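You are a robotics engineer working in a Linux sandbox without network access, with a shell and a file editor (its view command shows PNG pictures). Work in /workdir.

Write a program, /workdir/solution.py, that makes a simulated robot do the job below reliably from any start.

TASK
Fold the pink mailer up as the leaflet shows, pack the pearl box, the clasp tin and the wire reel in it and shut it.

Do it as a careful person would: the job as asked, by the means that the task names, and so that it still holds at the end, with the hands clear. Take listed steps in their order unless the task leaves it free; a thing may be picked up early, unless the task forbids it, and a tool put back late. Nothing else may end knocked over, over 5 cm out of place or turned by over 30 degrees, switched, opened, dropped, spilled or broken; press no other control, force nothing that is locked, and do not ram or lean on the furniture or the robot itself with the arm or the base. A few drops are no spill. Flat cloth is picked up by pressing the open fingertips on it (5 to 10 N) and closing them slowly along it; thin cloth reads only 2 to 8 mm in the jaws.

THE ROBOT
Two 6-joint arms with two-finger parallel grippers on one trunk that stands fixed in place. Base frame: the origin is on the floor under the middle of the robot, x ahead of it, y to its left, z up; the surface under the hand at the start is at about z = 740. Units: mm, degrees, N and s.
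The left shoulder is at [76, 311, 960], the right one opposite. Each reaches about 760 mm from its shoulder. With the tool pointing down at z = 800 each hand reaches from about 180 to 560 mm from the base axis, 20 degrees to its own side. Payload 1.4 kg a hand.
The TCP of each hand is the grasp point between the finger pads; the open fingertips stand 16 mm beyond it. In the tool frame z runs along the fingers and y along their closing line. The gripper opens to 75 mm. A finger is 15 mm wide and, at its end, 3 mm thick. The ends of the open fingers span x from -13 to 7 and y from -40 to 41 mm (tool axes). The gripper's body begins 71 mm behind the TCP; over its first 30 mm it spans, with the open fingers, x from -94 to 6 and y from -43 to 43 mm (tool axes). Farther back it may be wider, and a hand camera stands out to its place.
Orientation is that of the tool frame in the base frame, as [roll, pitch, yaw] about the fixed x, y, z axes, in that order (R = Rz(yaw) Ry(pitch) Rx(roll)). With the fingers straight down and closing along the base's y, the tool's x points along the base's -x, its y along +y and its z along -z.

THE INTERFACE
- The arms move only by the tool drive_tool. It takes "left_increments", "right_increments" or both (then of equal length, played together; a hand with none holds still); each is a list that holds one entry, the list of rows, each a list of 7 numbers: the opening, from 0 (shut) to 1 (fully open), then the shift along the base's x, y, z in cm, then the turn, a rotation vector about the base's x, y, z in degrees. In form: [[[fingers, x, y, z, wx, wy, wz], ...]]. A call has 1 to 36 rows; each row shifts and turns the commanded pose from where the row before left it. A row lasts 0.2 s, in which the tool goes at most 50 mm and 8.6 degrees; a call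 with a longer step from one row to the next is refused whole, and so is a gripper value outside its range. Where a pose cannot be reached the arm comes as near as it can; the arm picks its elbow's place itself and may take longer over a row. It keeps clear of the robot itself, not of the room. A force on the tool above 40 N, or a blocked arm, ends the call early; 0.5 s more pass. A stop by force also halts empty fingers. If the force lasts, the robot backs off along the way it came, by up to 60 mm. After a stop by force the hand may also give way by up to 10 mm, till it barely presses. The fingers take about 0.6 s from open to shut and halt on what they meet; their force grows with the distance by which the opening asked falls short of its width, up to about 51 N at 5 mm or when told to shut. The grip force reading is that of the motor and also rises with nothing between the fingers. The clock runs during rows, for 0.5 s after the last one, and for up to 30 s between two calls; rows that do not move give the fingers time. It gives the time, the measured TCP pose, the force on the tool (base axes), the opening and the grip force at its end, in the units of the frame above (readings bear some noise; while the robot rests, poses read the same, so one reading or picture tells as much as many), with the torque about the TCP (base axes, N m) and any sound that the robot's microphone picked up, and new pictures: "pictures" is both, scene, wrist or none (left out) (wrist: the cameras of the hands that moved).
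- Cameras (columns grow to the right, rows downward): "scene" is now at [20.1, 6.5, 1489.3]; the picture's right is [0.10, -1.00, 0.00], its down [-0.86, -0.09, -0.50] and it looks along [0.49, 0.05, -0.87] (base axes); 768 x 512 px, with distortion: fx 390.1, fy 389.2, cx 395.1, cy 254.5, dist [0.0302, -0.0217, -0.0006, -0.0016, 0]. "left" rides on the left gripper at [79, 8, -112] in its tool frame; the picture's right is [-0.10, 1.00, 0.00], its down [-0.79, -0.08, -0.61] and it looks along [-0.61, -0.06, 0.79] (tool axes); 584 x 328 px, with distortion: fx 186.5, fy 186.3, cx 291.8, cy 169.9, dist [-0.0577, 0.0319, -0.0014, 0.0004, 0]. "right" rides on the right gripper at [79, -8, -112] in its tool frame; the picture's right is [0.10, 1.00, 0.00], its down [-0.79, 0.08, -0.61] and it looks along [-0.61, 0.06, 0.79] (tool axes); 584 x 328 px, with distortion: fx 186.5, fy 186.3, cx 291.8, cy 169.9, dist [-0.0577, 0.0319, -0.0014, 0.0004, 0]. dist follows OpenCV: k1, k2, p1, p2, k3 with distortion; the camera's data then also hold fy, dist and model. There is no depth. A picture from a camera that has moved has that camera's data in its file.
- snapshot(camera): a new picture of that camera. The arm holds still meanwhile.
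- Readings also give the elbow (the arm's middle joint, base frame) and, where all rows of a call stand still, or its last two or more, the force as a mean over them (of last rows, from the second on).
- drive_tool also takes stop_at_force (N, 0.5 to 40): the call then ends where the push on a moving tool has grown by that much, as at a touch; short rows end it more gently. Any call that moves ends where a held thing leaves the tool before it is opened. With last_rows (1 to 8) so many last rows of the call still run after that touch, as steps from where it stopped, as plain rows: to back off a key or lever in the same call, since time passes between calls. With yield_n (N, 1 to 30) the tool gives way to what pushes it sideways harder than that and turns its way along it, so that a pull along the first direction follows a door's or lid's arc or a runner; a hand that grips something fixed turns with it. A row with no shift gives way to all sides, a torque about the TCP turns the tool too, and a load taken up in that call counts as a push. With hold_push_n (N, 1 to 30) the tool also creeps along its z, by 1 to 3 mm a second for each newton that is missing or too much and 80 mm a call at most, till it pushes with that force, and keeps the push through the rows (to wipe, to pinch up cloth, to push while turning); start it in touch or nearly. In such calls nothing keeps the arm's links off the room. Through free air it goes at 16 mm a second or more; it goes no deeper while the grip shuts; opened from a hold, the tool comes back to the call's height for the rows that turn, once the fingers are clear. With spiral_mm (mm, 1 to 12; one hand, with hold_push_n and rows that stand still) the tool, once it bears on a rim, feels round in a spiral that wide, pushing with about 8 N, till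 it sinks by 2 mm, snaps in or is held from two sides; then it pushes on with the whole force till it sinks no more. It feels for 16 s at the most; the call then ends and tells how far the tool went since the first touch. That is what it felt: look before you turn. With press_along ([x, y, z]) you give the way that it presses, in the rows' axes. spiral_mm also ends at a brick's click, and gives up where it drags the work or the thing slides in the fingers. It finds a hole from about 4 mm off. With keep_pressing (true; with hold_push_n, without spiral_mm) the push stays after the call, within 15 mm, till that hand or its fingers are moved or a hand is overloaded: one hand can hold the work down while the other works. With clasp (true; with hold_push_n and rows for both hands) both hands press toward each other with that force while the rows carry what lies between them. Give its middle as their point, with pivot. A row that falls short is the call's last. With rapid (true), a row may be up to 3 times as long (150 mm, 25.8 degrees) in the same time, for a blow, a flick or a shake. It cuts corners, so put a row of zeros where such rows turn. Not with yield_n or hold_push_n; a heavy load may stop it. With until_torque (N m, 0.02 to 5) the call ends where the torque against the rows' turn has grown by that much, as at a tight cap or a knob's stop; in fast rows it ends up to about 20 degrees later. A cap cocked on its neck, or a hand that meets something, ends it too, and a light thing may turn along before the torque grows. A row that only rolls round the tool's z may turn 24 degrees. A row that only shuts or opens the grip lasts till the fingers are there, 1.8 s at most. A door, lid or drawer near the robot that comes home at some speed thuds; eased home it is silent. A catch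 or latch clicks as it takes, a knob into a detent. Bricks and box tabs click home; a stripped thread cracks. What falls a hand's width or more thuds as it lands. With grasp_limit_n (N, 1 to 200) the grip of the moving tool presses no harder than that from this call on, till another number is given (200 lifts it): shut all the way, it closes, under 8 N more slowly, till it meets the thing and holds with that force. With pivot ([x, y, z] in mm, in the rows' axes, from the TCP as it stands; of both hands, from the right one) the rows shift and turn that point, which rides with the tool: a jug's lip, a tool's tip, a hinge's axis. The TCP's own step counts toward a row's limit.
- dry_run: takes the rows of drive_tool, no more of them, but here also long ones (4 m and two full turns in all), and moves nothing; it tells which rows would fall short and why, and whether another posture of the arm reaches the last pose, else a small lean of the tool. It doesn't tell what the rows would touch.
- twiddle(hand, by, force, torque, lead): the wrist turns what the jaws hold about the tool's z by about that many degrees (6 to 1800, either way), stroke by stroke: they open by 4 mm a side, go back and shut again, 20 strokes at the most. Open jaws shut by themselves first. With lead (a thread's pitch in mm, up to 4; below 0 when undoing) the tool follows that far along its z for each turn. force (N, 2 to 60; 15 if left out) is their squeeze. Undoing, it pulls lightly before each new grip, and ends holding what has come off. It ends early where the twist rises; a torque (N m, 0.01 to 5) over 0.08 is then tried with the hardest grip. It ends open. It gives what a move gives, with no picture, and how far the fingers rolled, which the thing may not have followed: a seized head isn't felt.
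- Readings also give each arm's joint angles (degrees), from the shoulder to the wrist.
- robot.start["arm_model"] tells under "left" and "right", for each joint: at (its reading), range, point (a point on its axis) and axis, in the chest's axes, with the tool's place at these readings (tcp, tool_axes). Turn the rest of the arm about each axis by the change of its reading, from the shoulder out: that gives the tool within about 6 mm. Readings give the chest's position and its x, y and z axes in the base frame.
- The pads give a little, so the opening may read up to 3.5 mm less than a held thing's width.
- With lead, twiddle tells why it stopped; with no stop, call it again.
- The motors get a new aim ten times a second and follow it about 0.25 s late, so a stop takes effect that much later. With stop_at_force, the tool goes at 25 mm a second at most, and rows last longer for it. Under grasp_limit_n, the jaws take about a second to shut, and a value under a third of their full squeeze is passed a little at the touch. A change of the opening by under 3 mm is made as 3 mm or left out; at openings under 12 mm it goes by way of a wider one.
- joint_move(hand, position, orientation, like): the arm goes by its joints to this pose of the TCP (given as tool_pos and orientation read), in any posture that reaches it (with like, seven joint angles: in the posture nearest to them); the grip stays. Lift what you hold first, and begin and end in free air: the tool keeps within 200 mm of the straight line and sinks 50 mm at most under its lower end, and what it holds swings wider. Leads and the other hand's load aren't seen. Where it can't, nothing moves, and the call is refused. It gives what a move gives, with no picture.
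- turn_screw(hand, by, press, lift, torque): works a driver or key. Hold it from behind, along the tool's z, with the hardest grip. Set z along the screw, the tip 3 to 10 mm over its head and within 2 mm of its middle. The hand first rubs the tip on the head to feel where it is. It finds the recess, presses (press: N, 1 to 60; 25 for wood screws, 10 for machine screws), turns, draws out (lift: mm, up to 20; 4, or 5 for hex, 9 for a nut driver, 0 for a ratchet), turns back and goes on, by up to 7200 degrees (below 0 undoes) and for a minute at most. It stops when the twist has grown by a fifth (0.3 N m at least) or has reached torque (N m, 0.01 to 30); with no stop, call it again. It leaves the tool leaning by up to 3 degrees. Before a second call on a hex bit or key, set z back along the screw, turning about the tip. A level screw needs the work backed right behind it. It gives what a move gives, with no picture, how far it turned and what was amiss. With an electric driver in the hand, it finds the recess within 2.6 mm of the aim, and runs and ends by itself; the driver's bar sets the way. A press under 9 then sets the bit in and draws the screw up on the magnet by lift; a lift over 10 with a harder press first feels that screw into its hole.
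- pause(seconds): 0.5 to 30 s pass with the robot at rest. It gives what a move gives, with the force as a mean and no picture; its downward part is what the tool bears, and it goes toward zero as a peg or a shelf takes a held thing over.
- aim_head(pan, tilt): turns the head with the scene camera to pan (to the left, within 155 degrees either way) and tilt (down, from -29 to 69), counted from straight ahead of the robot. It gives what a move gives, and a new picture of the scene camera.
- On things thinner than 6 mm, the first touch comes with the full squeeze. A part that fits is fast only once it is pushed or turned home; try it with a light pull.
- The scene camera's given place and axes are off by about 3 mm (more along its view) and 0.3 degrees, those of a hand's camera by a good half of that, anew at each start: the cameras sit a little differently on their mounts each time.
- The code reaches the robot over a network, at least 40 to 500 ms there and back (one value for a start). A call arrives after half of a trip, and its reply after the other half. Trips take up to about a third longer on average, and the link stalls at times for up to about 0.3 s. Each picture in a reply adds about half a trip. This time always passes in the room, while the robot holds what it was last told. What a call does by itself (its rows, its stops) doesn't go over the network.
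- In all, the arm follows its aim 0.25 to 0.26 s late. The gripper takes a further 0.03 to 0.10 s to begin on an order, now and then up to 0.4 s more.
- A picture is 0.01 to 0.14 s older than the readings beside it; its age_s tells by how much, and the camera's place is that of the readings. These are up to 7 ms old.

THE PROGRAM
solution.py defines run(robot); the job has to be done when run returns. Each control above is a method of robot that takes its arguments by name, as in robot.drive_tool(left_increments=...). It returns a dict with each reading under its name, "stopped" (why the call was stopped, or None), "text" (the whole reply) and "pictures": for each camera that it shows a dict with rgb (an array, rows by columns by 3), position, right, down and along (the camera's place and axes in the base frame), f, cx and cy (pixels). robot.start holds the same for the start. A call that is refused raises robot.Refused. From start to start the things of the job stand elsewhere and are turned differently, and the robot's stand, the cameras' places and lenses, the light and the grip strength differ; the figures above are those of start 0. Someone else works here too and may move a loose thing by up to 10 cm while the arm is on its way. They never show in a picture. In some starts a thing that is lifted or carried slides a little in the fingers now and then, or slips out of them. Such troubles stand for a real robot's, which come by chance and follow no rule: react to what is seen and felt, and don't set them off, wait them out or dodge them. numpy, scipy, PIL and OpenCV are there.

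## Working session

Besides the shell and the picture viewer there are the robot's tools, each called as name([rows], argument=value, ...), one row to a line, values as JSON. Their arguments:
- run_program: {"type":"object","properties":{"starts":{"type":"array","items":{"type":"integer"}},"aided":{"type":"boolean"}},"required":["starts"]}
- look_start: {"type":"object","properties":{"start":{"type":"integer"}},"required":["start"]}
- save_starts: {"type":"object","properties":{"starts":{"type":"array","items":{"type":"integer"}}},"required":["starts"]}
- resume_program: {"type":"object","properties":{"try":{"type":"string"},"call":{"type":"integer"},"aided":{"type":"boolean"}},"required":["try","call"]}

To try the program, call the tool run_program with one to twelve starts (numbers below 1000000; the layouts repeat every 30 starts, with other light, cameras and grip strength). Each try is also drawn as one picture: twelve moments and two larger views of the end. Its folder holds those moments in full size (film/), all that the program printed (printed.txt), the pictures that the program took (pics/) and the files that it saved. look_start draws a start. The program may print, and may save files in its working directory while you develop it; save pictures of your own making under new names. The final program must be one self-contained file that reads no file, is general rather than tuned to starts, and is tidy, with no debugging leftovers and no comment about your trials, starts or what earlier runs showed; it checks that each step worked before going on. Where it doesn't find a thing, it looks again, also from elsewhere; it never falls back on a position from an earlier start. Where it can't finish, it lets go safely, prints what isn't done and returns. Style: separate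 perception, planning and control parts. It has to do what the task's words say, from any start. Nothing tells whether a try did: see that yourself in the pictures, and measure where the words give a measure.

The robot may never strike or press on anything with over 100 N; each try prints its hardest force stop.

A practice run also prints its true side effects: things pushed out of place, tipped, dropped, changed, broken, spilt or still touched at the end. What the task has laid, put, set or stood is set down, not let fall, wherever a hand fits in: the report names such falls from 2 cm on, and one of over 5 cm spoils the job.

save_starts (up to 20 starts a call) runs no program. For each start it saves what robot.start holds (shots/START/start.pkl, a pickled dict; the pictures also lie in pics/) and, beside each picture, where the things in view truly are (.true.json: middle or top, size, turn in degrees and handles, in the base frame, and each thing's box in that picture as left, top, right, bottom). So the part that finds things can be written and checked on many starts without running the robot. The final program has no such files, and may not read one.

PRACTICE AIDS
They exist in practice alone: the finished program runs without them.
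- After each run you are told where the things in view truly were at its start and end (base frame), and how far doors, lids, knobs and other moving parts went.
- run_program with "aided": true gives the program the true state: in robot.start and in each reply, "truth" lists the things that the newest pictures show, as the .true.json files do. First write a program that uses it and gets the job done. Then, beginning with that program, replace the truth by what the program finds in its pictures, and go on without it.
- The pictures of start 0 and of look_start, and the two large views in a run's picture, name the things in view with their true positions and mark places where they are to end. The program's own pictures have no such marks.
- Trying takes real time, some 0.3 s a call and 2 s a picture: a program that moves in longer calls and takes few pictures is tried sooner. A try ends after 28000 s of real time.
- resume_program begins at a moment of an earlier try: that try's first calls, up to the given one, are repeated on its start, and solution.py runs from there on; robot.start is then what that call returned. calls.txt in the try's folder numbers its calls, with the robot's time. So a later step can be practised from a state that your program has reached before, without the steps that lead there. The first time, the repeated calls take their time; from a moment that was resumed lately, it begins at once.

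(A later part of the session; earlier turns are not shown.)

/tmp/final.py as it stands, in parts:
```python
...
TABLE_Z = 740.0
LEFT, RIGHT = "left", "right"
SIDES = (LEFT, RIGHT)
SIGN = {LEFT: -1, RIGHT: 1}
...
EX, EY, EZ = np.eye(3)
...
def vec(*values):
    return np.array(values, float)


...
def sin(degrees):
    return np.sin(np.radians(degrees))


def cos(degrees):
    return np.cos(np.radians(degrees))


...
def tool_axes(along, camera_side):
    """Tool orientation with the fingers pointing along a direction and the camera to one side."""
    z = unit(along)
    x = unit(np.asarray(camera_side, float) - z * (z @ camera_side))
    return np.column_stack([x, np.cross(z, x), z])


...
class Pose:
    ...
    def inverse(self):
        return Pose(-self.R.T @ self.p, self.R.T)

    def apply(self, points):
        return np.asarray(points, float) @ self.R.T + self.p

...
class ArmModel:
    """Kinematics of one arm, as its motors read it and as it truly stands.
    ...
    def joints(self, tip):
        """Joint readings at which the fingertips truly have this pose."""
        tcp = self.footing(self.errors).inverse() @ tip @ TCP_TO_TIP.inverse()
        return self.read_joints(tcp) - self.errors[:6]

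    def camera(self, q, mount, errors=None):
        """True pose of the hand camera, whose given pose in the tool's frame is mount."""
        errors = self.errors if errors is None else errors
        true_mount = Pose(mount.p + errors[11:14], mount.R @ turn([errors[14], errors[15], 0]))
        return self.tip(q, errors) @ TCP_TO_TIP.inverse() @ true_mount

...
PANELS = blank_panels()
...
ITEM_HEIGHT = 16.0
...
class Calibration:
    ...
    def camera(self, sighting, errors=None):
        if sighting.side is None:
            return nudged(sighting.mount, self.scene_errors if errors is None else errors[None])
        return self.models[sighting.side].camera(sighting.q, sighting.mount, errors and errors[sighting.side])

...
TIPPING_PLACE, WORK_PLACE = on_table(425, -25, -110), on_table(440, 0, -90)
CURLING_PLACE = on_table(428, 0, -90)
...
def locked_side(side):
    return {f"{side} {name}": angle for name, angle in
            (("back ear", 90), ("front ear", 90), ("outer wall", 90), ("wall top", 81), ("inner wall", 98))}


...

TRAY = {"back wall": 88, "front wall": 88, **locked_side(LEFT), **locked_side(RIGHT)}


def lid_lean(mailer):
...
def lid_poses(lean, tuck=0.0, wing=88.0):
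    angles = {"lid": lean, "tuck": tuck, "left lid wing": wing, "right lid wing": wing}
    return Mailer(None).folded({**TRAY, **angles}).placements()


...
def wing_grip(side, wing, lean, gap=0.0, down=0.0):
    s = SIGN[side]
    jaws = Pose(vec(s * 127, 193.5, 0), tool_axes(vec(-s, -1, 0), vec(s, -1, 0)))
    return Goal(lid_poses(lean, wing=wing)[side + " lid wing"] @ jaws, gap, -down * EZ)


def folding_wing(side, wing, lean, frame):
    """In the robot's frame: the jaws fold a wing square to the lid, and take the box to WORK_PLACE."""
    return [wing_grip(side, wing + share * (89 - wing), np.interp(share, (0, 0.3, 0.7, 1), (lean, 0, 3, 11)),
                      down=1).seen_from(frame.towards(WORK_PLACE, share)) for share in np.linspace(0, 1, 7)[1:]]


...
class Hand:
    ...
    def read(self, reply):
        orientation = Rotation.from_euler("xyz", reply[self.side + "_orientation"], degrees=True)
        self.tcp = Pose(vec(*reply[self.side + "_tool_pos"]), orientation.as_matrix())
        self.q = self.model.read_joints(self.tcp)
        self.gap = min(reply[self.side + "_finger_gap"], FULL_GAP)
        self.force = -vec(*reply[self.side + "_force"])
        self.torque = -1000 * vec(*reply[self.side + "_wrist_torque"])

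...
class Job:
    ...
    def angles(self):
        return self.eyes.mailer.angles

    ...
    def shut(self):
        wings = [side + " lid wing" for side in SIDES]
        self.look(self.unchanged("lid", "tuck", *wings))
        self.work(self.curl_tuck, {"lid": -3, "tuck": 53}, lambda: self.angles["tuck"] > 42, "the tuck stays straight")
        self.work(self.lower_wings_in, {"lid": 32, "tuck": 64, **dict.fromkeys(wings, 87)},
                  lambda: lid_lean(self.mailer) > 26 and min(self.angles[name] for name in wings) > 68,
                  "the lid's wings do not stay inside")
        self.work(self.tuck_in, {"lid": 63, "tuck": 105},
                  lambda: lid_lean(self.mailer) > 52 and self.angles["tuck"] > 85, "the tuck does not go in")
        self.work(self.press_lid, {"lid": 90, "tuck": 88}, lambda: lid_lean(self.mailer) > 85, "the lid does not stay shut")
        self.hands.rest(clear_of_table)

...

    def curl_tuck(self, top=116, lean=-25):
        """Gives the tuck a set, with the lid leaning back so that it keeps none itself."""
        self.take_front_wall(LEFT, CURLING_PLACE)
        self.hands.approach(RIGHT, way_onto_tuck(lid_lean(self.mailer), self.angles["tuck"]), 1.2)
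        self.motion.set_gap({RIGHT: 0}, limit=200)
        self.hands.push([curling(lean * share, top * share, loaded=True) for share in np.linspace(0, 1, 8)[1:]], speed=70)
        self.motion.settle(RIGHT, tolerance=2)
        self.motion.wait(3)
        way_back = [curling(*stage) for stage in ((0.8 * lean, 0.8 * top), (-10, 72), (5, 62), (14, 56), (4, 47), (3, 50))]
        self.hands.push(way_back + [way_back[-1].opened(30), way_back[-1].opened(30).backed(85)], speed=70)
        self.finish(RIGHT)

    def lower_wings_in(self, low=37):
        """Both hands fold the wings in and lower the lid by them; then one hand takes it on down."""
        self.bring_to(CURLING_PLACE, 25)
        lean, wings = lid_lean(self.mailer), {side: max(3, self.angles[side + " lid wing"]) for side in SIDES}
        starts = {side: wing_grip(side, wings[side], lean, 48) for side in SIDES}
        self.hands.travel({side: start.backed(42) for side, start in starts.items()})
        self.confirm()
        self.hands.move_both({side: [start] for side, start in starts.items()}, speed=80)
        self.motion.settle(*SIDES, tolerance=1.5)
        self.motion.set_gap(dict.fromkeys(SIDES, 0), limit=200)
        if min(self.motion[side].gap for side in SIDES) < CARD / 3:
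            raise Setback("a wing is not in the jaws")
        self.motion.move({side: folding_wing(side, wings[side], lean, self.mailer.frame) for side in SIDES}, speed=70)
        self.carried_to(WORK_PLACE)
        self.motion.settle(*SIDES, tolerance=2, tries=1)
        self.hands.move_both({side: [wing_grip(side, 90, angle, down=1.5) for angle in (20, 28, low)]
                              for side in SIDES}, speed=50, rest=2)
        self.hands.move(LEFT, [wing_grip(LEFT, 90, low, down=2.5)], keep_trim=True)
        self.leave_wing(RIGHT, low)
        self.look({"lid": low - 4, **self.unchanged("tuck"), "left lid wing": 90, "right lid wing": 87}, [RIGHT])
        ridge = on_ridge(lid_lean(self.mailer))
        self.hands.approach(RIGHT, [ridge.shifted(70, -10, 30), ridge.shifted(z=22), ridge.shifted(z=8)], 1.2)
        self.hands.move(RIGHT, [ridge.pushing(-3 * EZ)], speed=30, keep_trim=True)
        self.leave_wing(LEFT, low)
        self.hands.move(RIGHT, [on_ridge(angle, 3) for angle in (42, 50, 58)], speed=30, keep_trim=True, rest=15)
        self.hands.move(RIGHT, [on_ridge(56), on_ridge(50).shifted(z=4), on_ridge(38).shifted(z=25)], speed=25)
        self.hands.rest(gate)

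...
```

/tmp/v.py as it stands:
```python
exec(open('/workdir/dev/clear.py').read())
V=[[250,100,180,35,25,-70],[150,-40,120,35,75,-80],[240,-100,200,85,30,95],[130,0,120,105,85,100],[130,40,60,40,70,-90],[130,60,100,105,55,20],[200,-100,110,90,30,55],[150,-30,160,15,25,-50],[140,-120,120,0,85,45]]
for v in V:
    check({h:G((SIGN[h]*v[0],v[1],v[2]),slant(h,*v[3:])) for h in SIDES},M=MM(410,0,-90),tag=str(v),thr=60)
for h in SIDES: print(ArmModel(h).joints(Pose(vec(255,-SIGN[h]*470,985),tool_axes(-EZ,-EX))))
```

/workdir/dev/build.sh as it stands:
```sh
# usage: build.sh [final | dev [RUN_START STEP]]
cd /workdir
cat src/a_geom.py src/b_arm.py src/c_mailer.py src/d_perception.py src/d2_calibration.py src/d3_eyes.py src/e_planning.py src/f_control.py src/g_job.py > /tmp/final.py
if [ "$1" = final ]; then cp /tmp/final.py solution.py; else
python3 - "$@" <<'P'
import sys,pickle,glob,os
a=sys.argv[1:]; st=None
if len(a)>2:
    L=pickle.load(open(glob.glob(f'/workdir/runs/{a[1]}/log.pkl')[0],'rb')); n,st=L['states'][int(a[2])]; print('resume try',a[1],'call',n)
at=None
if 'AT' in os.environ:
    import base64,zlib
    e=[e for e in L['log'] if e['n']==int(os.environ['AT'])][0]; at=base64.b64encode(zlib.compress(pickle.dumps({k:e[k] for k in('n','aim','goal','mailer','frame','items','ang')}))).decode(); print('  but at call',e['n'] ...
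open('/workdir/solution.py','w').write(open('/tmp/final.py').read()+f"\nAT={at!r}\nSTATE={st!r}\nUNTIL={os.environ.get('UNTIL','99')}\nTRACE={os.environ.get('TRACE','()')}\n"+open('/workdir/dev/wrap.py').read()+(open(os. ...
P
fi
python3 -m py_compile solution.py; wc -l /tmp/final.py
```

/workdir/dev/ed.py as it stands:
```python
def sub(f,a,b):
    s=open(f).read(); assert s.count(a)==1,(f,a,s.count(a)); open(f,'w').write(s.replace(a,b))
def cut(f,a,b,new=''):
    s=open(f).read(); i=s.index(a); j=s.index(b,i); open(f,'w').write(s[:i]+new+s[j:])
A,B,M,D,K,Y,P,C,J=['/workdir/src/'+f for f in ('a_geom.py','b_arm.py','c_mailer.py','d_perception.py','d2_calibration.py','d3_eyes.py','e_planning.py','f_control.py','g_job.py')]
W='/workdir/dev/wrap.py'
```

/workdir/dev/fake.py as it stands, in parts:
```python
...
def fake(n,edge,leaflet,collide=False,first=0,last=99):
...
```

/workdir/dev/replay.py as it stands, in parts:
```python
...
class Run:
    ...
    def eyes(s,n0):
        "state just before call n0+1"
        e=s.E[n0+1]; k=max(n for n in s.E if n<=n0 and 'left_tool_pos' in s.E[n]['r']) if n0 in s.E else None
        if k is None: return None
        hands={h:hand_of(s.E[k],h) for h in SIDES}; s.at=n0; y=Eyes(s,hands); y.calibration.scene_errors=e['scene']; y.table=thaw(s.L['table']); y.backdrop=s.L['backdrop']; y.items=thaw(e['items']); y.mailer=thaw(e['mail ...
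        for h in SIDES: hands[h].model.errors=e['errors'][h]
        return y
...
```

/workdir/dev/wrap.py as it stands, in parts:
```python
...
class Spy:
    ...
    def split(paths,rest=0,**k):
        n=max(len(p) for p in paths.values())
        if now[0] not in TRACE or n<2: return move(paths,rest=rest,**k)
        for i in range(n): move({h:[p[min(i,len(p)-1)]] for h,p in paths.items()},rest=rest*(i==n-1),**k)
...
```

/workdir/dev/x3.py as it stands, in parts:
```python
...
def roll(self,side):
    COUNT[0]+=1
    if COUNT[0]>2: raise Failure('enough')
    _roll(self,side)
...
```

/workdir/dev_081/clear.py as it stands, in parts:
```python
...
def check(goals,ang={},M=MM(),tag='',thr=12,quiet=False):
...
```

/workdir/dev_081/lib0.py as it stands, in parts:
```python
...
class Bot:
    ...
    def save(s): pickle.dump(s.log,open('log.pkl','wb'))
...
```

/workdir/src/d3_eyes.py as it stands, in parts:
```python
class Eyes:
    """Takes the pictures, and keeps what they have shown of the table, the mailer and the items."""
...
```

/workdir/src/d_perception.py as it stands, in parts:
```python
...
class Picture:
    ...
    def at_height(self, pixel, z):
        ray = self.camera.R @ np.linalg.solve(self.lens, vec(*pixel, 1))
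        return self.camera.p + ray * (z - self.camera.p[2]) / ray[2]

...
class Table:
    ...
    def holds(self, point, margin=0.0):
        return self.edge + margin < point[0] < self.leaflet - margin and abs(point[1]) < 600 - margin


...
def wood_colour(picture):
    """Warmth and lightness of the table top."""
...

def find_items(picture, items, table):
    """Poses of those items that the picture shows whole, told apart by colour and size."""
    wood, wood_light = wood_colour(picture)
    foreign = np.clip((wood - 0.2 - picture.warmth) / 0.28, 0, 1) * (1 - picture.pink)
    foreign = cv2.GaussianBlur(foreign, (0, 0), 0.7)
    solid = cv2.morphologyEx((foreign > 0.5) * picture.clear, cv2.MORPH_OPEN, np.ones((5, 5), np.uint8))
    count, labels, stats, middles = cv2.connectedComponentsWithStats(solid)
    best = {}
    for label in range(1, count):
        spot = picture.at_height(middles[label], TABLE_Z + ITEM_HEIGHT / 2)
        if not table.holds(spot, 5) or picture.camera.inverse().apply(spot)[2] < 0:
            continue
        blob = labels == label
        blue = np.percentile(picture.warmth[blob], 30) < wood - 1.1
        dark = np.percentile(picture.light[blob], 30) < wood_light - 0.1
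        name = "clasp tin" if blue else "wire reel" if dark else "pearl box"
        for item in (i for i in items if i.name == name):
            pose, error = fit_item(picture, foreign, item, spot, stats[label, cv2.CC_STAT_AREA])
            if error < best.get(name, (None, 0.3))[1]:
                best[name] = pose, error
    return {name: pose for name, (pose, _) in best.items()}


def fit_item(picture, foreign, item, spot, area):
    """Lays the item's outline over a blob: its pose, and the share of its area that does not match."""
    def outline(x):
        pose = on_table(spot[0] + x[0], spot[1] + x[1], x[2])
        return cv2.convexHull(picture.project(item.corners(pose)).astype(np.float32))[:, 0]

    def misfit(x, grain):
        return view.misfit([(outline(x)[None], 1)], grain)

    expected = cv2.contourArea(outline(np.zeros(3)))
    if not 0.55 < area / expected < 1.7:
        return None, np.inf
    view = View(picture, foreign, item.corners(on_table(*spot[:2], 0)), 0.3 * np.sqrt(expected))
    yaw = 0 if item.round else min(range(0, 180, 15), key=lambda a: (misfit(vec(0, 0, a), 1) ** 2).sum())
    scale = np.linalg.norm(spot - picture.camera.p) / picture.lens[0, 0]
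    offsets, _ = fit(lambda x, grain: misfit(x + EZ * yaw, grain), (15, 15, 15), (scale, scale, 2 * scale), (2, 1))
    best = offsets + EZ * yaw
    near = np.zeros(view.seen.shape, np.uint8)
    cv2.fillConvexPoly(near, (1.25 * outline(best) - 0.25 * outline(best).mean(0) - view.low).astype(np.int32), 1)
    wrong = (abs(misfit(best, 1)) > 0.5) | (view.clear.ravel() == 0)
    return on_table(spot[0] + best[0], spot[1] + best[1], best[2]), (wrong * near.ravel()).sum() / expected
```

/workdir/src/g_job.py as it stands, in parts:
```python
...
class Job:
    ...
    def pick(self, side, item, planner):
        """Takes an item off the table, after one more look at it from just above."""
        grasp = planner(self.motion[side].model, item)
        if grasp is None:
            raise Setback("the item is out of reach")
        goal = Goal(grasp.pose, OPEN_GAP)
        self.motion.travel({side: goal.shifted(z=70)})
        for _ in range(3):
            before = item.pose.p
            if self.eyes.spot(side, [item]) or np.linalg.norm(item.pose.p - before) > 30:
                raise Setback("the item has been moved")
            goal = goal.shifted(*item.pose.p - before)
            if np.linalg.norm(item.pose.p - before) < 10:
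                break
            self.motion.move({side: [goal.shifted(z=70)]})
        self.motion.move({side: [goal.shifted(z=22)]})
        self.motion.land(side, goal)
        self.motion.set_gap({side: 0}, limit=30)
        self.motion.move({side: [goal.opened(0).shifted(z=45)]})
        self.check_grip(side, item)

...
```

```bash
cd /workdir && python3 - <<'E'
exec(open('/workdir/dev/ed.py').read())
cut(D,'def find_items(picture, items, table):','def fit_item(','''def foreign_blobs(picture, wood):
    """Patches that are colder in colour than the table; for some, much colder, since glare pales the wood."""
    for colder in (0.2, 0.35, 0.5):
        foreign = np.clip((wood - colder - picture.warmth) / 0.28, 0, 1) * (1 - picture.pink)
        foreign = cv2.GaussianBlur(foreign, (0, 0), 0.7)
        solid = cv2.morphologyEx((foreign > 0.5) * picture.clear, cv2.MORPH_OPEN, np.ones((5, 5), np.uint8))
        count, labels, _, middles = cv2.connectedComponentsWithStats(solid)
        for label in range(1, count):
            yield foreign, labels == label, picture.at_height(middles[label], TABLE_Z + ITEM_HEIGHT / 2)


def find_items(picture, items, table):
    """Poses of those items that the picture shows whole, told apart by colour and size."""
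    wood, wood_light = wood_colour(picture)
    best = {}
    for foreign, blob, spot in foreign_blobs(picture, wood):
        if not table.holds(spot, 5) or picture.camera.inverse().apply(spot)[2] < 0:
            continue
        blue = np.percentile(picture.warmth[blob], 30) < wood - 1.1
        dark = np.percentile(picture.light[blob], 30) < wood_light - 0.1
        name = "clasp tin" if blue else "wire reel" if dark else "pearl box"
        for item in (i for i in items if i.name == name):
            pose, error = fit_item(picture, foreign, item, spot, blob.sum())
            if error < best.get(name, (None, 0.3))[1]:
                best[name] = pose, error
    return {name: pose for name, (pose, _) in best.items()}


''')
sub(J,'''            if self.eyes.spot(side, [item]) or np.linalg.norm(item.pose.p - before) > 30:
''','''            unseen = self.eyes.spot(side, [item]) and self.eyes.spot(Eyes.SCENE, [item])
            if unseen or np.linalg.norm(item.pose.p - before) > 30:
''')
E
sh dev/build.sh dev; python3 dev/itemeval.py 131_ 127_ 119_ 2>&1 | tail -40
```

```text
2314 /tmp/final.py
off /127_start4 13 pick left clasp tin [5. 8.] 0
off /127_start4 26 pick right wire reel [11. 11.] 0
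off /127_start4 31 pick right pearl box [ 81. -24.] 45
off /127_start4 31 pick right clasp tin [ 8. 38.] 0
off /127_start4 31 pick right wire reel [12.  8.] 0
off /127_start4 33 pick right clasp tin [ 8. 38.] 0
off /127_start4 33 pick right wire reel [12.  7.] 0
off 119_start21 13 pick left pearl box [-5. -8.] 0
off 119_start44 568 pick left clasp tin [ 6. 12.] 0
off 119_start44 593 pick left clasp tin [8. 7.] 0
off 119_start46 14 pick left clasp tin [12.  2.] 0
off 119_start46 16 pick left clasp tin [10.  3.] 0
off /119_start6 13 pick left clasp tin [10.  7.] 0
off /119_start6 15 pick left clasp tin [11.  7.] 0
off /119_start6 517 pick left pearl box [ 2. 10.] -1
scene 307 [-0.8 -0.1  0.1] [3.  3.  0.4]
hand 97 [1.4 1.7 0.1] [4.4 3.8 0.2]
0.04961705207824707
```

```bash
cd /workdir && python3 dev/v.py 131_start12 574 604 lr lid,LLW,RLW,LWT,RWT,BW | cut -c1-230; ls runs/131_start12/pics | grep png | tail -32 | tr '\n' ' '
```

```text
574 lower_win l[-156 62 168] e[1 -3 0] F[0 3 0] g48 r[158 65 167] e[1 0 -1] F[0 6 0] g48 => [425, 2] -90 t0 BW91 LLW0 LWT82 lid-5 RLW-13 RWT82
576 lower_win l[-126 62 139] e[1 -2 1] F[2 -4 1] g48 r[128 65 137] e[2 1 -1] F[0 2 0] g48
577 lower_win l[-126 61 137] e[1 -2 -1] F[0 1 0] g48 r[127 63 136] e[1 -1 -3] F[0 -1 0] g48
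578 lower_win l[-127 63 137] e[0 -1 -1] F[1 1 0] g48 r[127 62 135] e[0 -2 -3] F[0 -3 1] g48
579 lower_win l[-127 64 137] e[0 0 -2] F[0 0 1] g48 r[127 64 137] e[0 0 -1] F[2 2 0] g48
580 lower_win l[-127 62 137] e[0 -1 -1] F[0 0 1] g2 r[126 62 138] e[-1 -1 0] F[0 0 0] g2
581 lower_win l[-88 18 131] e[-2 -2 0] F[8 1 -1] g2 r[89 19 134] e[1 0 2] F[-9 2 -4] g3
582 lower_win l[-88 8 132] e[0 0 0] F[12 3 -2] g3 r[90 12 134] e[2 4 2] F[-10 1 -4] g4
583 lower_win l[-88 -18 104] e[-1 -1 2] F[6 -2 -4] g3 r[89 -14 108] e[2 2 6] F[-10 2 -5] g4
584 lower_win l[-88 -17 104] e[-1 -1 2] F[5 -1 -5] g3 r[89 -14 107] e[2 2 5] F[-8 2 -4] g4
585 leave_win l[-90 -17 105] e[-3 -1 3] F[5 1 -6] g2 r[90 -10 111] e[3 6 9] F[-4 -1 1] g11
586 leave_win l[-83 -20 104] e[4 -3 2] F[1 0 -5] g2 r[133 -43 131] e[1 1 -1] F[1 -1 2] g12
587 leave_win l[-83 -20 104] e[4 -3 2] F[0 0 -4] g2 r[201 -50 189] e[1 0 -1] F[1 0 2] g12 => [441, -5] -86 t1 BW91 LLW85 LWT93 lid31 RLW86 RWT84
590 lower_win l[-89 -19 103] e[3 -4 1] F[0 1 -4] g2 r[86 -8 190] e[1 0 -2] F[-1 3 1] g22
591 lower_win l[-89 -19 103] e[3 -4 1] F[0 0 -3] g2 r[15 4 171] e[0 2 1] F[0 -1 0] g22
592 lower_win l[-89 -19 103] e[3 -4 1] F[0 1 -4] g2 r[16 2 165] e[1 -1 -5] F[2 -5 -1] g22
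593 lower_win l[-89 -19 103] e[3 -4 1] F[0 0 -4] g2 r[15 2 167] e[0 0 -3] F[0 0 0] g22
594 lower_win l[-89 -19 103] e[3 -4 1] F[1 0 -3] g2 r[15 3 170] e[0 0 0] F[-1 2 2] g22
595 lower_win l[-90 -19 103] e[3 -4 1] F[0 0 -3] g2 r[19 -1 163] e[4 -3 1] F[1 -5 -4] g22
596 leave_win l[-89 -21 101] e[-2 -4 -1] F[1 0 -1] g12 r[18 1 162] e[3 -2 0] F[1 -1 -2] g22
597 leave_win l[-132 -48 132] e[0 -4 0] F[-1 -2 3] g12 r[18 2 162] e[3 -1 0] F[-1 -2 -2] g22
598 leave_win l[-207 -43 190] e[1 -3 0] F[-1 0 1] g12 r[18 2 162] e[3 0 0] F[0 0 -3] g22
599 lower_win l[-207 -43 190] e[1 -3 0] F[0 0 0] g12 r[16 -2 153] e[1 30 28] F[-2 -2 -8] g22
600 lower_win l[-207 -42 190] e[1 -3 0] F[1 1 0] g12 r[18 -6 179] e[3 0 -2] F[-1 6 2] g22
601 lower_win l[-207 -42 190] e[1 -3 0] F[0 -1 -1] g12 r[192 -69 188] e[1 1 -2] F[-1 -4 -1] g22 => [430, -5] -88 t0 BW91? LLW50 LWT93 lid14 RLW49 RWT84
543_right.png 545_scene.png 554_scene.png 575_scene.png 576_left.png 577_right.png 579_scene.png 587_scene.png 608_scene.png 609_left.png 610_right.png 612_scene.png 625_scene.png 626_right.png 639_scene.png 640_left.png 641_right.png 643_scene.png 655_scene.png 656_right.png 669_scene.png 670_left.png 671_right.png 673_scene.png 682_scene.png 686_scene.png 688_scene.png 701_scene.png 702_right.png 715_scene.png 716_left.png 717_right.png 
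```

```bash
cd /workdir && python3 - <<'E'
from PIL import Image
d='/workdir/runs/131_start12/pics/'
W=Image.new('RGB',(1400,1000))
for i,n in enumerate(('612','625','639')):
    W.paste(Image.open(d+n+'_scene.png').crop((320,180,500,360)).resize((460,460),Image.LANCZOS),(465*i,0))
W.paste(Image.open(d+'626_right.png').crop((150,0,450,230)).resize((690,529),Image.LANCZOS),(0,465))
W.paste(Image.open(d+'641_right.png').crop((150,0,450,230)).resize((690,529),Image.LANCZOS),(700,465))
W.point(lambda v:255*(v/255)**0.7).save('/tmp/a.png')
E
for r in 131_start5 131_start7 131_start10 131_start11; do grep -A1 lower_wings runs/$r/verbose.txt; done; python3 dev/v.py 131_start11 545 575 lr lid,LLW,RLW,LWT,RWT,BW | cut -c1-230 | head -24
```

```text
678 lower_wings_in [450.  -0.] -86 d[-4.  1.] -0 t0 lid 31/33 tuck 51/52 LLW 81/86 RLW 89/87
693 attempt [454.  -4.] -83 d[-5. -1.] -1 t0 lid 40/42 tuck 70/66 LLW 88/88 RLW 89/88
621 lower_wings_in [455.   1.] -85 d[3. 0.] 1 t1 lid 29/33 tuck 54/54 LLW 78/86 RLW 89/87
636 attempt [464.   0.] -83 d[ 2. -2.] -1 t0 lid 40/43 tuck 72/68 LLW 87/88 RLW 89/88
650 lower_wings_in [447.   1.] -88 d[-2.  1.] -0 t0 lid 28/31 tuck 51/52 LLW 84/88 RLW 92/86
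665 attempt [450.  -3.] -88 d[-3. -0.] -0 t0 lid 36/40 tuck 73/67 LLW 79/88 RLW 89/88
563 lower_wings_in [447.  -4.] -88 d[1. 4.] 1 t0 lid 30/32 tuck 50/51 LLW 84/88 RLW 90/86
576 attempt [450.  -5.] -88 d[0. 4.] 1 t0 lid 42/45 tuck 72/67 LLW 74/88 RLW 90/88
545 finish l[-77 -58 98] e[1 -1 1] F[-1 -1 1] g36 r[199 -40 192] e[0 -1 2] F[0 1 0] g30
546 finish l[-200 -37 192] e[1 0 2] F[-1 -2 2] g36 r[199 -40 192] e[0 -1 2] F[1 0 0] g30 => [428, -4] -90 t0 BW91? LLW0 LWT81 lid-4 RLW-11 RWT83
550 lower_win l[-155 60 169] e[1 -1 1] F[0 6 2] g47 r[156 60 170] e[0 -1 2] F[1 3 0] g48 => [428, -4] -90 t0 BW91 LLW0 LWT81 lid-4 RLW-11 RWT83
552 lower_win l[-125 60 140] e[2 -1 1] F[1 0 -1] g47 r[127 60 142] e[0 -1 3] F[0 0 -1] g48
553 lower_win l[-126 61 138] e[1 0 0] F[0 0 0] g47 r[128 60 138] e[1 0 0] F[0 3 0] g48
554 lower_win l[-127 60 138] e[0 -1 0] F[0 0 0] g2 r[128 57 138] e[1 -4 0] F[-2 1 -3] g2
555 lower_win l[-85 17 132] e[3 -3 1] F[6 1 -1] g2 r[92 18 132] e[4 -1 0] F[-9 3 -3] g2
556 lower_win l[-84 7 132] e[4 -1 0] F[8 2 -3] g3 r[92 8 132] e[4 0 0] F[-8 2 -2] g2
557 lower_win l[-83 -18 104] e[4 -1 2] F[1 1 -4] g2 r[90 -17 103] e[3 0 1] F[-1 -1 -1] g2
558 lower_win l[-82 -18 104] e[5 -1 2] F[0 0 -3] g2 r[90 -17 103] e[3 0 1] F[-1 -1 -2] g2
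559 leave_win l[-84 -17 104] e[3 -1 2] F[0 0 -4] g2 r[89 -17 105] e[2 -1 3] F[0 -1 -1] g12
560 leave_win l[-84 -17 104] e[3 -1 2] F[1 -1 -4] g2 r[132 -44 135] e[0 0 3] F[1 0 2] g12
561 leave_win l[-84 -17 104] e[3 -1 2] F[0 0 -4] g2 r[200 -52 193] e[0 -2 3] F[0 0 0] g12 => [446, -8] -89 t0 BW91 LLW88 LWT81 lid32 RLW86 RWT83
564 lower_win l[-89 -22 104] e[3 -1 2] F[-1 1 -3] g2 r[86 -12 191] e[1 -1 1] F[0 -4 -1] g22
565 lower_win l[-89 -22 104] e[3 -1 2] F[0 -1 -4] g2 r[14 0 173] e[-1 1 5] F[0 1 0] g22
566 lower_win l[-89 -22 104] e[3 -1 2] F[-1 0 -4] g2 r[15 0 168] e[0 0 -1] F[0 -1 0] g22
567 lower_win l[-89 -22 104] e[3 -1 2] F[-1 0 -2] g2 r[17 -2 161] e[2 -1 1] F[0 -2 -5] g22
568 leave_win l[-92 -19 103] e[-5 -3 1] F[2 3 -1] g12 r[18 2 161] e[3 2 1] F[0 0 -4] g22
569 leave_win l[-132 -45 132] e[0 -1 0] F[0 -1 2] g12 r[18 1 160] e[3 2 0] F[0 -2 -2] g22
570 leave_win l[-204 -52 190] e[1 -2 0] F[-1 0 1] g12 r[18 1 159] e[3 1 -1] F[0 -2 -3] g22
571 lower_win l[-204 -52 191] e[2 -2 1] F[-1 0 1] g12 r[18 -33 119] e[3 0 -6] F[0 -1 -3] g22
572 lower_win l[-204 -52 191] e[2 -2 1] F[0 0 0] g12 r[16 -7 184] e[1 -2 3] F[-1 4 1] g22
573 lower_win l[-204 -52 191] e[2 -2 1] F[0 0 1] g12 r[194 -64 193] e[0 -1 3] F[0 -2 -1] g22 => [450, -9] -89 t0 BW91 LLW88 LWT81 lid45 RLW88 RWT83
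```

View /tmp/a.png

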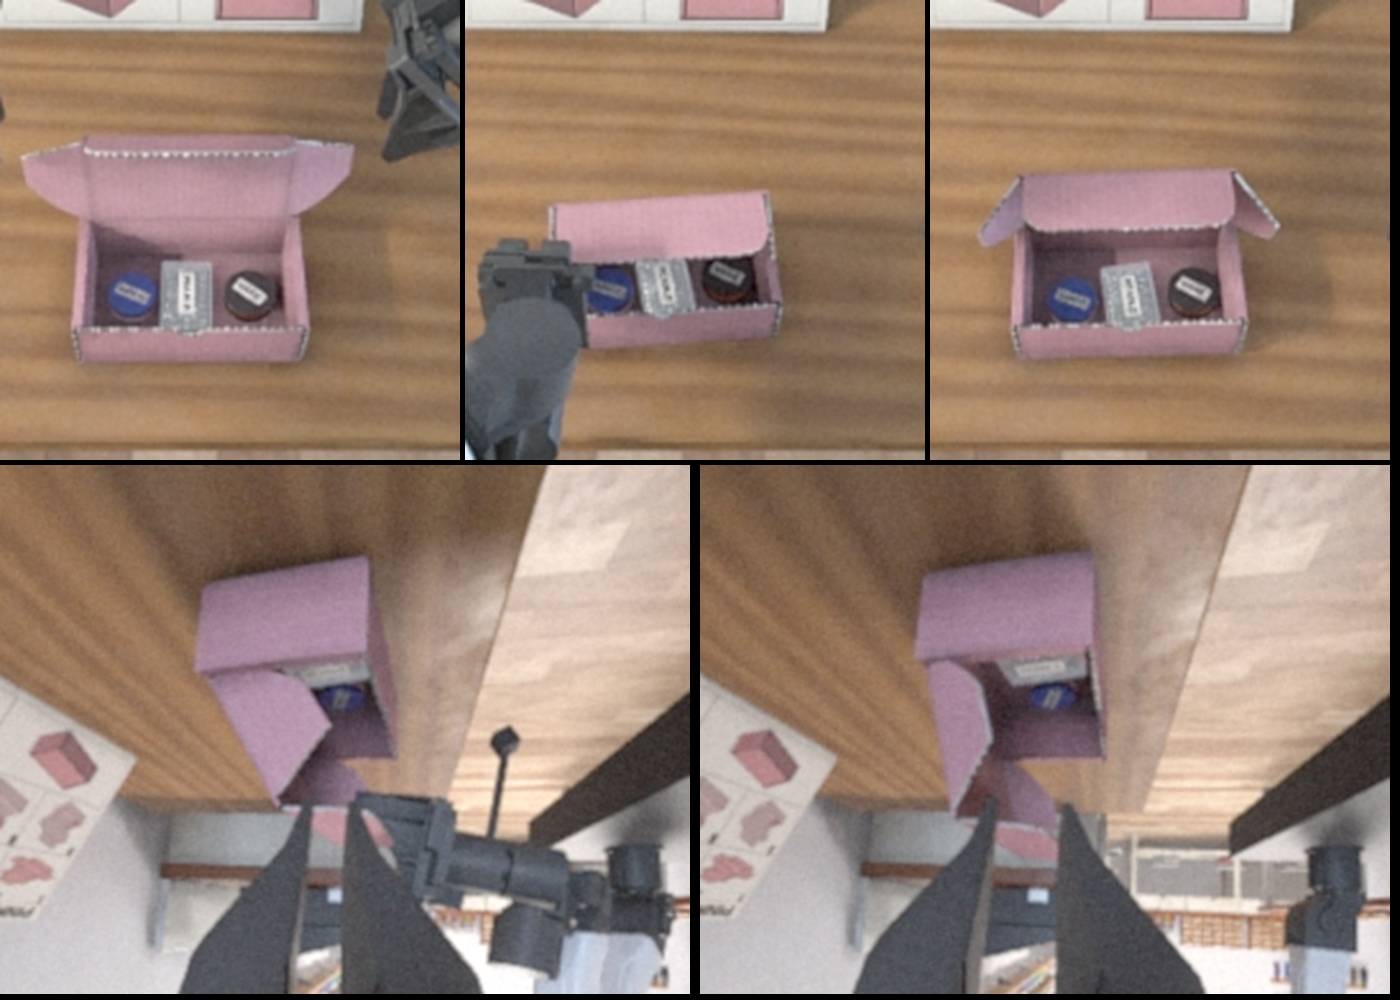

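```bash
cd /workdir && cat dev/clear.py | head -30; cat > /tmp/w.py <<'E'
exec(open('/tmp/final.py').read())
def pen(wing,tuck,x=127,y=193.5,rot=45,slope=83/87):
    s=1
    jaws=Pose(vec(x,y,0),tool_axes(vec(-cos(rot),-sin(rot),0),vec(sin(rot),-cos(rot),0)))
    P=lid_poses(10,tuck,wing); T=P['right lid wing']@jaws
    o=PANELS['tuck'].outline; pts=np.vstack([np.linspace(a,b,30) for a,b in zip(o,np.roll(o,-1,0))])
    pts=np.vstack([pts+EZ*1.5,pts-EZ*1.5])
    L=T.inverse().apply(P['tuck'].apply(pts))
    back=-L[:,2]
    d=np.max([ (-5-slope*back-L[:,0])/np.hypot(1,slope), L[:,0]-4, np.abs(L[:,1])-(1.5+3+16*back/87), -back],0)
    return d.min()
for tuck in (40,44,47,51,56,62,70):
    print(tuck,[round(pen(w,tuck),1) for w in (80,83,86,89,92,95)], [round(pen(w,tuck,130,195,43),1) for w in (86,89,92,95)])
E
python3 /tmp/w.py; python3 - <<'E'
import sys,glob,re
for f in sorted(glob.glob('/workdir/runs/1[0-3]*/verbose.txt')):
    for l in open(f):
        if 'lower_wings_in' in l and 'LLW' in l: print(f.split('/')[-2],l.strip()[18:])
E
```

```text
# offline clearance checker
exec(''.join(open('/workdir/src/'+f).read() for f in ('a_geom.py','b_arm.py','c_mailer.py','f_control.py')))
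np.set_printoptions(precision=0, suppress=True, linewidth=200)
exec(open('/workdir/dev/steps.py').read())
def MM(cx=400,cy=0,yaw=-90): return Pose(vec(cx,cy,740),turn(EZ*yaw))
def _box(x,y,z,st=9):
    g=[np.linspace(a,b,max(2,int((b-a)/st)+2)) for a,b in (x,y,z)]
    P=np.stack(np.meshgrid(*g),-1).reshape(-1,3); m=np.zeros(len(P),bool)
    for k,(a,b) in enumerate((x,y,z)): m|=(P[:,k]==a)|(P[:,k]==b)
    return P[m]
def _cyl(a,b,r,st=12):
    a=vec(*a);b=vec(*b);d=unit(b-a);u=unit(np.cross(d,vec(.3,.5,.81)));v=np.cross(d,u)
    return np.array([a+(b-a)*t+r*(u*cos(p)+v*sin(p)) for t in np.linspace(0,1,int(np.linalg.norm(b-a)/st)+2) for p in np.linspace(0,360,max(4,int(6.3*r/st)),endpoint=False)])
import functools
@functools.lru_cache(None)
def hand_parts(h,gap):
    def fing(ds):
        F=[]
        for d in ds:
            th=3+d*0.17
            for x in np.linspace(-5-0.95*d,4,int(d/7)+3):
                for y in (0,th):
                    F+=[(x,gap/2+y,-d),(x,-gap/2-y,-d)]
        return np.array(F)
    cy=-8*SIGN[h]
    return dict(tip=fing([0,4,8]),finger=fing(np.linspace(16,87,13)),body=_box((-97,3),(-43,43),(-117,-87)),motor=_cyl((-47,0,-117),(-47,0,-215),31),
                cam=np.vstack([_box((62,92),(cy-13,cy+13),(-150,-124)),_cyl((-20,0,-150),(70,cy,-138),5)]))
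def hand_pts(h,g,M):
    m=ArmModel(h); w=M@g.pose; q=m.joints(w); pts=m.chain(q)[0]; Mi=M.inverse()
    P={k:g.pose.apply(v) for k,v in hand_parts(h,g.gap).items()}
40 [np.float64(6.4), np.float64(5.2), np.float64(4.1), np.float64(2.9), np.float64(1.7), np.float64(0.4)] [np.float64(8.4), np.float64(7.3), np.float64(6.1), np.float64(5.0)]
44 [np.float64(4.5), np.float64(3.4), np.float64(2.2), np.float64(1.1), np.float64(-0.1), np.float64(-1.4)] [np.float64(6.3), np.float64(5.1), np.float64(3.7), np.float64(2.5)]
47 [np.float64(3.8), np.float64(2.4), np.float64(1.0), np.float64(-0.2), np.float64(-1.4), np.float64(-2.6)] [np.float64(5.0), np.float64(3.7), np.float64(2.4), np.float64(1.0)]
51 [np.float64(3.0), np.float64(1.6), np.float64(0.1), np.float64(-1.4), np.float64(-2.8), np.float64(-4.0)] [np.float64(3.3), np.float64(2.1), np.float64(0.7), np.float64(-0.6)]
56 [np.float64(2.1), np.float64(0.7), np.float64(-0.8), np.float64(-2.3), np.float64(-3.8), np.float64(-5.5)] [np.float64(1.9), np.float64(0.3), np.float64(-1.0), np.float64(-2.3)]
62 [np.float64(1.8), np.float64(0.0), np.float64(-1.5), np.float64(-3.0), np.float64(-4.6), np.float64(-6.3)] [np.float64(1.0), np.float64(-0.6), np.float64(-2.4), np.float64(-4.0)]
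70 [np.float64(1.9), np.float64(0.2), np.float64(-1.8), np.float64(-3.6), np.float64(-5.2), np.float64(-6.9)] [np.float64(0.2), np.float64(-1.4), np.float64(-3.1), np.float64(-4.9)]
105_start3  [437.   2.] -88 d[3. 1.] 0 t1 lid 29/31 tuck 49/51 LLW 85/90 RLW 88/86
105_start8  [430.   5.] -89 d[-2.  2.] -0 t0 lid 31/29 tuck 48/52 LLW 92/90 RLW 85/85
115_start3  [432.   4.] -88 d[3. 1.] 0 t1 lid 29/31 tuck 47/48 LLW 86/89 RLW 89/86
116_start3  [433.   1.] -89 d[3. 1.] 0 t1 lid 29/31 tuck 50/52 LLW 88/90 RLW 86/86
117_start1  [445.   6.] -86 d[-1.  3.] 1 t1 lid 29/31 tuck 54/55 LLW 86/88 RLW 90/86
117_start14  [439.  -1.] -91 d[2. 2.] 1 t1 lid 22/27 tuck 53/54 LLW 93/93 RLW 33/34
117_start2  [435.   4.] -87 d[ 9. -0.] 1 t1 lid 28/29 tuck 51/53 LLW 86/90 RLW 91/85
117_start2  [451.   0.] -76 d[8. 0.] 1 t2 lid 26/30 tuck 64/64 LLW 72/85 RLW 86/84
117_start2  [475.   4.] -62 d[ 9. -1.] 1 t2 lid 26/30 tuck 87/66 LLW 62/83 RLW 89/84
117_start9  [463.  12.] -97 d[3. 4.] 3 t3 lid 23/29 tuck 57/56 LLW 66/83 RLW 92/84
118_start2  [446.   1.] -88 d[ 9. -1.] -0 t0 lid 31/31 tuck 49/52 LLW 84/87 RLW 88/86
119_start21  [447.   3.] -89 d[3. 1.] 1 t0 lid 26/31 tuck 52/53 LLW 90/89 RLW 87/86
119_start39  [448.  -0.] -86 d[1. 3.] 1 t1 lid 26/32 tuck 56/55 LLW 81/86 RLW 89/86
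119_start44  [450.  -1.] -88 d[-2.  4.] 1 t0 lid 30/32 tuck 52/52 LLW 87/88 RLW 87/86
119_start55  [445.   3.] -90 d[3. 2.] 1 t0 lid 28/30 tuck 52/53 LLW 87/91 RLW 88/86
119_start6  [445.   0.] -89 d[0. 6.] 1 t0 lid 26/30 tuck 52/52 LLW 89/89 RLW 90/85
120_start46  [447.  -1.] -90 d[ 3. -1.] 0 t0 lid 29/30 tuck 52/54 LLW 87/90 RLW 90/86
130_start4  [447.   1.] -89 d[6. 2.] 1 t0 lid 28/31 tuck 52/54 LLW 89/89 RLW 88/86
131_start10  [447.   1.] -88 d[-2.  1.] -0 t0 lid 28/31 tuck 51/52 LLW 84/88 RLW 92/86
131_start11  [447.  -4.] -88 d[1. 4.] 1 t0 lid 30/32 tuck 50/51 LLW 84/88 RLW 90/86
131_start12  [445.  -4.] -86 d[4. 1.] 0 t1 lid 26/31 tuck 56/56 LLW 80/85 RLW 89/86
131_start12  [452.  -7.] -81 d[5. 3.] 2 t6 lid 24/29 tuck 76/70 LLW 66/82 RLW 104/82
131_start12  [447.   4.] -82 d[4. 1.] 2 t2 lid 23/30 tuck 58/56 LLW 74/83 RLW 87/83
131_start5  [450.  -0.] -86 d[-4.  1.] -0 t0 lid 31/33 tuck 51/52 LLW 81/86 RLW 89/87
131_start7  [455.   1.] -85 d[3. 0.] 1 t1 lid 29/33 tuck 54/54 LLW 78/86 RLW 89/87
```

```bash
cd /workdir && cat >> /tmp/w.py <<'E'
print()
for g in ((127,193.5,45),(129,195,43),(129,197,43),(129,197,45),(130,197,43),(129,199,43),(129,197,41)):
    print(g,[[float(round(pen(w,t,*g),1)) for w in (89,93)] for t in (44,47,50,62)])
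E
python3 /tmp/w.py | tail -8; cat dev/fake.py | head -60
```

```text
(127, 193.5, 45) [[1.1, -0.6], [-0.2, -1.8], [-1.2, -2.8], [-3.0, -5.2]]
(129, 195, 43) [[4.3, 2.6], [3.0, 1.2], [1.7, 0.0], [-1.1, -3.4]]
(129, 197, 43) [[4.3, 2.6], [3.0, 1.3], [1.8, 0.0], [-1.0, -3.2]]
(129, 197, 45) [[2.6, 0.9], [1.3, -0.3], [0.2, -1.5], [-1.9, -4.0]]
(130, 197, 43) [[5.0, 3.3], [3.7, 1.9], [2.4, 0.7], [-0.5, -2.9]]
(129, 199, 43) [[4.3, 2.6], [3.0, 1.3], [1.8, 0.1], [-0.9, -3.1]]
(129, 197, 41) [[6.1, 4.4], [4.7, 2.9], [3.3, 1.6], [-0.1, -2.4]]
import sys,pickle,json,glob,functools,collections
exec(open('/tmp/final.py').read())
np.set_printoptions(precision=0, suppress=True, linewidth=200)
src=open('/workdir/dev/clear.py').read(); exec(src[src.index('def MM'):src.index('import itertools')])
LAY={}
for s in range(30):
    t=json.load(open(glob.glob(f'/workdir/shots/{s}/pics/*scene*.true.json')[0])); t=t['things'] if isinstance(t,dict) else t
    LAY[s]={x['name']:x for x in t}
def where():
    f=sys._getframe()
    while f:
        if isinstance(f.f_locals.get('self'),Job) and f.f_code.co_name not in('work','look','<lambda>','play','aim'): return f.f_code.co_name
        f=f.f_back
class Robot:
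    Refused=KeyError
    def __init__(s,n): s.start=pickle.load(open(f'/workdir/shots/{n}/start.pkl','rb')); s.t=0
    def pause(s,seconds): s.t+=seconds
    def aim_head(s,**k): pass
def fake(n,edge,leaflet,collide=False,first=0,last=99):
    R=Robot(n); job=Job(R); L=LAY[n]; e=job.eyes; m=L['pink mailer']; e.table=Table(edge,leaflet); e.mailer=Mailer(on_table(*m['centre'][:2],m['yaw'])); job.hands.frame=e.mailer.frame
    for it in e.items: it.pose=on_table(*L[it.name]['centre'][:2],L[it.name]['yaw'])
    def look(expected=None,cameras=()): e.mailer=e.mailer.folded(expected or {})
    e.look=look; e.mailer_has_moved=lambda: False; e.spot=lambda c,i: []; job.holds=lambda s,i: True; job.calibrate=lambda v: None
    worst=collections.defaultdict(lambda:(99,)); hits=collections.defaultdict(lambda:(99,)); low=[]; counts=collections.Counter(); mode=['move']
    def play(aims,rest=0,**o):
        w=where(); R.t+=0.2*(max(len(a) for a in aims.values())+rest)+0.8; counts['calls']+=1
        if collide and mode[0]=='swing':
            for k in range(0,max(len(a) for a in aims.values()),1):
                G={h:Goal(e.mailer.frame.inverse()@job.motion[h].model.tip(aims[h][k][0] if h in aims else job.motion[h].model.joints(job.motion[h].goal.pose)),round(job.motion[h].goal.gap)) for h in SIDES}
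                for d,nm in check(G,e.mailer.angles,e.mailer.frame,quiet=True)[:3]:
                    if 'joint' not in nm and (nm[0]+'.'!=nm[:2] or {'l':LEFT,'r':RIGHT}[nm[0]] in aims): hits[w,nm]=min(hits[w,nm],(round(d),k,len(list(aims.values())[0])))
        for h,a in aims.items():
            H=job.motion[h]; H.aim=a[-1][0]; H.q=H.model.joints(H.goal.pose); H.gap=H.goal.gap
            if w=='pinch_up' and H.gap==0: H.gap=66
    job.motion._play=play; job.motion.settle=lambda *a,**k: None
    sw=job.motion._swing
    def swing(g,**o): mode[0]='swing'; sw(g,**o); mode[0]='move'
    job.motion.travel=swing
    Hand.tip=property(lambda H: H.goal.pose if hasattr(H,"goal") else H.model.tip(H.q))
    for h in SIDES:
        def aim(goal,H=job.motion[h],h=h):
            q=H.model.joints(goal.pose); w=where(); mg=min(H.model.margin(goal.pose),q[2]-35); k=(w,h[0]); worst[k]=min(worst[k],(round(mg),tuple(int(v) for v in q)))
            if w not in('pick','set_down'):
                for B in H.model.bodies(q,goal.gap,0)[:5]: low.extend([(*p[:2],w) for p in B[B[:,2]<762]])
            return Hand.aim_for(H,goal)
        job.motion[h].aim_for=aim
    drag=job.drag
    def fdrag(tr):
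        drag(tr); a,b=[np.array([tr[h][k].p for h in SIDES]) for k in (0,-1)]; ang=lambda p: np.degrees(np.arctan2(*(p[1]-p[0])[1::-1]))
        e.mailer=e.mailer.placed(e.mailer.frame.turned(EZ*(ang(b)-ang(a)),a[0]).shifted(b[0]-a[0])); counts['drags']+=1
    job.drag=fdrag
    sd=job.set_down; parks=[]
    def fsd(s,i,spot): sd(s,i,spot); parks.append((i.name[:5],*map(int,spot[:2])))
    job.set_down=fsd
    err=''
    for i,(name,step) in enumerate(job.steps()):
        if i==0: job.hands.rest(clear_of_table); continue
        if i>last: break
        try: step()
        except (Failure,Setback) as x: err=f'FAIL {i} {x}'; break
```

```bash
cd /workdir && python3 - <<'E'
exec(open('/workdir/dev/ed.py').read())
sub(P,'''    s = SIGN[side]
    jaws = Pose(vec(s * 127, 193.5, 0), tool_axes(vec(-s, -1, 0), vec(s, -1, 0)))
''','''    """The jaws on a wing, far enough out for the inner finger to pass the curled tuck."""
    s = SIGN[side]
    jaws = Pose(vec(s * 129, 196, 0), tool_axes(vec(-s * cos(43), -sin(43), 0), vec(s, -1, 0)))
''')
sub(P,'wing + share * (89 - wing)','wing + share * (WING_IN - wing)')
sub(P,'''TRAY = {"back wall": 88, "front wall": 88, **locked_side(LEFT), **locked_side(RIGHT)}
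''','''TRAY = {"back wall": 88, "front wall": 88, **locked_side(LEFT), **locked_side(RIGHT)}
WING_IN = 92.0
''')
s=open(J).read()
s=s.replace('wing_grip(side, 90, angle','wing_grip(side, WING_IN, angle').replace('wing_grip(LEFT, 90, low','wing_grip(LEFT, WING_IN, low')
open(J,'w').write(s)
sub(J,'def curl_tuck(self, top=116, lean=-25):','def curl_tuck(self, top=106, lean=-25):')
sub(J,'(-10, 72), (5, 62), (14, 56), (4, 47), (3, 50))]','(-10, 66), (5, 56), (14, 50), (4, 41), (3, 44))]')
sub(J,'{"lid": -3, "tuck": 53}, lambda: self.angles["tuck"] > 42','{"lid": -3, "tuck": 47}, lambda: self.angles["tuck"] > 34')
sub(J,'{"lid": 32, "tuck": 64, **','{"lid": 36, "tuck": 62, **')
E
cat > /tmp/c.py <<'E'
exec(open('/workdir/dev/fake.py').read().split("if __name__")[0])
for lean in (11,20,28,33,37):
    G={s:wing_grip(s,WING_IN,lean,3) for s in SIDES}
    print(lean,[(round(d),n) for d,n in check(G,{**TRAY,'lid':lean,'tuck':47,'left lid wing':92,'right lid wing':92},WORK_PLACE,quiet=True)[:7]], ArmModel(LEFT).joints(WORK_PLACE@G[LEFT].pose))
for lean in (-8,):
    G={s:wing_grip(s,3,lean,48) for s in SIDES}
    print(lean,[(round(d),n) for d,n in check(G,{**TRAY,'lid':lean,'tuck':47},CURLING_PLACE,quiet=True)[:7]], ArmModel(LEFT).joints(CURLING_PLACE@G[LEFT].pose))
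E
sh dev/build.sh dev 131_start12 10; python3 /tmp/c.py
```

```text
resume try 131_start12 call 503
2316 /tmp/final.py
11 [(7, 'r.finger-right lid wing'), (7, 'l.finger-left lid wing'), (8, 'l.finger-tuck'), (8, 'r.finger-tuck'), (13, 'j5-j5'), (36, 'l.body-tuck'), (36, 'r.body-tuck')] [ 40.  14. 127.  -9. 123.  27.]
20 [(7, 'l.finger-left lid wing'), (7, 'r.finger-right lid wing'), (8, 'l.finger-tuck'), (8, 'r.finger-tuck'), (22, 'j5-j5'), (36, 'l.body-tuck'), (36, 'r.body-tuck')] [ 43.  15. 137. -29. 130.  24.]
28 [(7, 'l.finger-left lid wing'), (7, 'r.finger-right lid wing'), (8, 'l.finger-tuck'), (8, 'r.finger-tuck'), (35, 'l.joint'), (35, 'r.joint'), (36, 'j5-j5')] [ 46.  21. 145. -51. 135.  19.]
33 [(7, 'l.finger-left lid wing'), (7, 'r.finger-right lid wing'), (8, 'l.finger-tuck'), (8, 'r.finger-tuck'), (26, 'l.joint'), (26, 'r.joint'), (36, 'l.body-tuck')] [ 48.  27. 148. -67. 138.  15.]
37 [(7, 'r.finger-right lid wing'), (7, 'l.finger-left lid wing'), (8, 'l.finger-tuck'), (8, 'r.finger-tuck'), (13, 'l.joint'), (13, 'r.joint'), (16, 'l.wrist-plate')] [ 49.  34. 149. -80. 140.  11.]
-8 [(25, 'l.finger-left lid wing'), (25, 'r.finger-right lid wing'), (26, 'r.joint'), (26, 'l.joint'), (72, 'l.body-left lid wing'), (72, 'r.body-right lid wing'), (155, 'l.cam-table')] [  9.  47.  64.  67.  43. -73.]
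```

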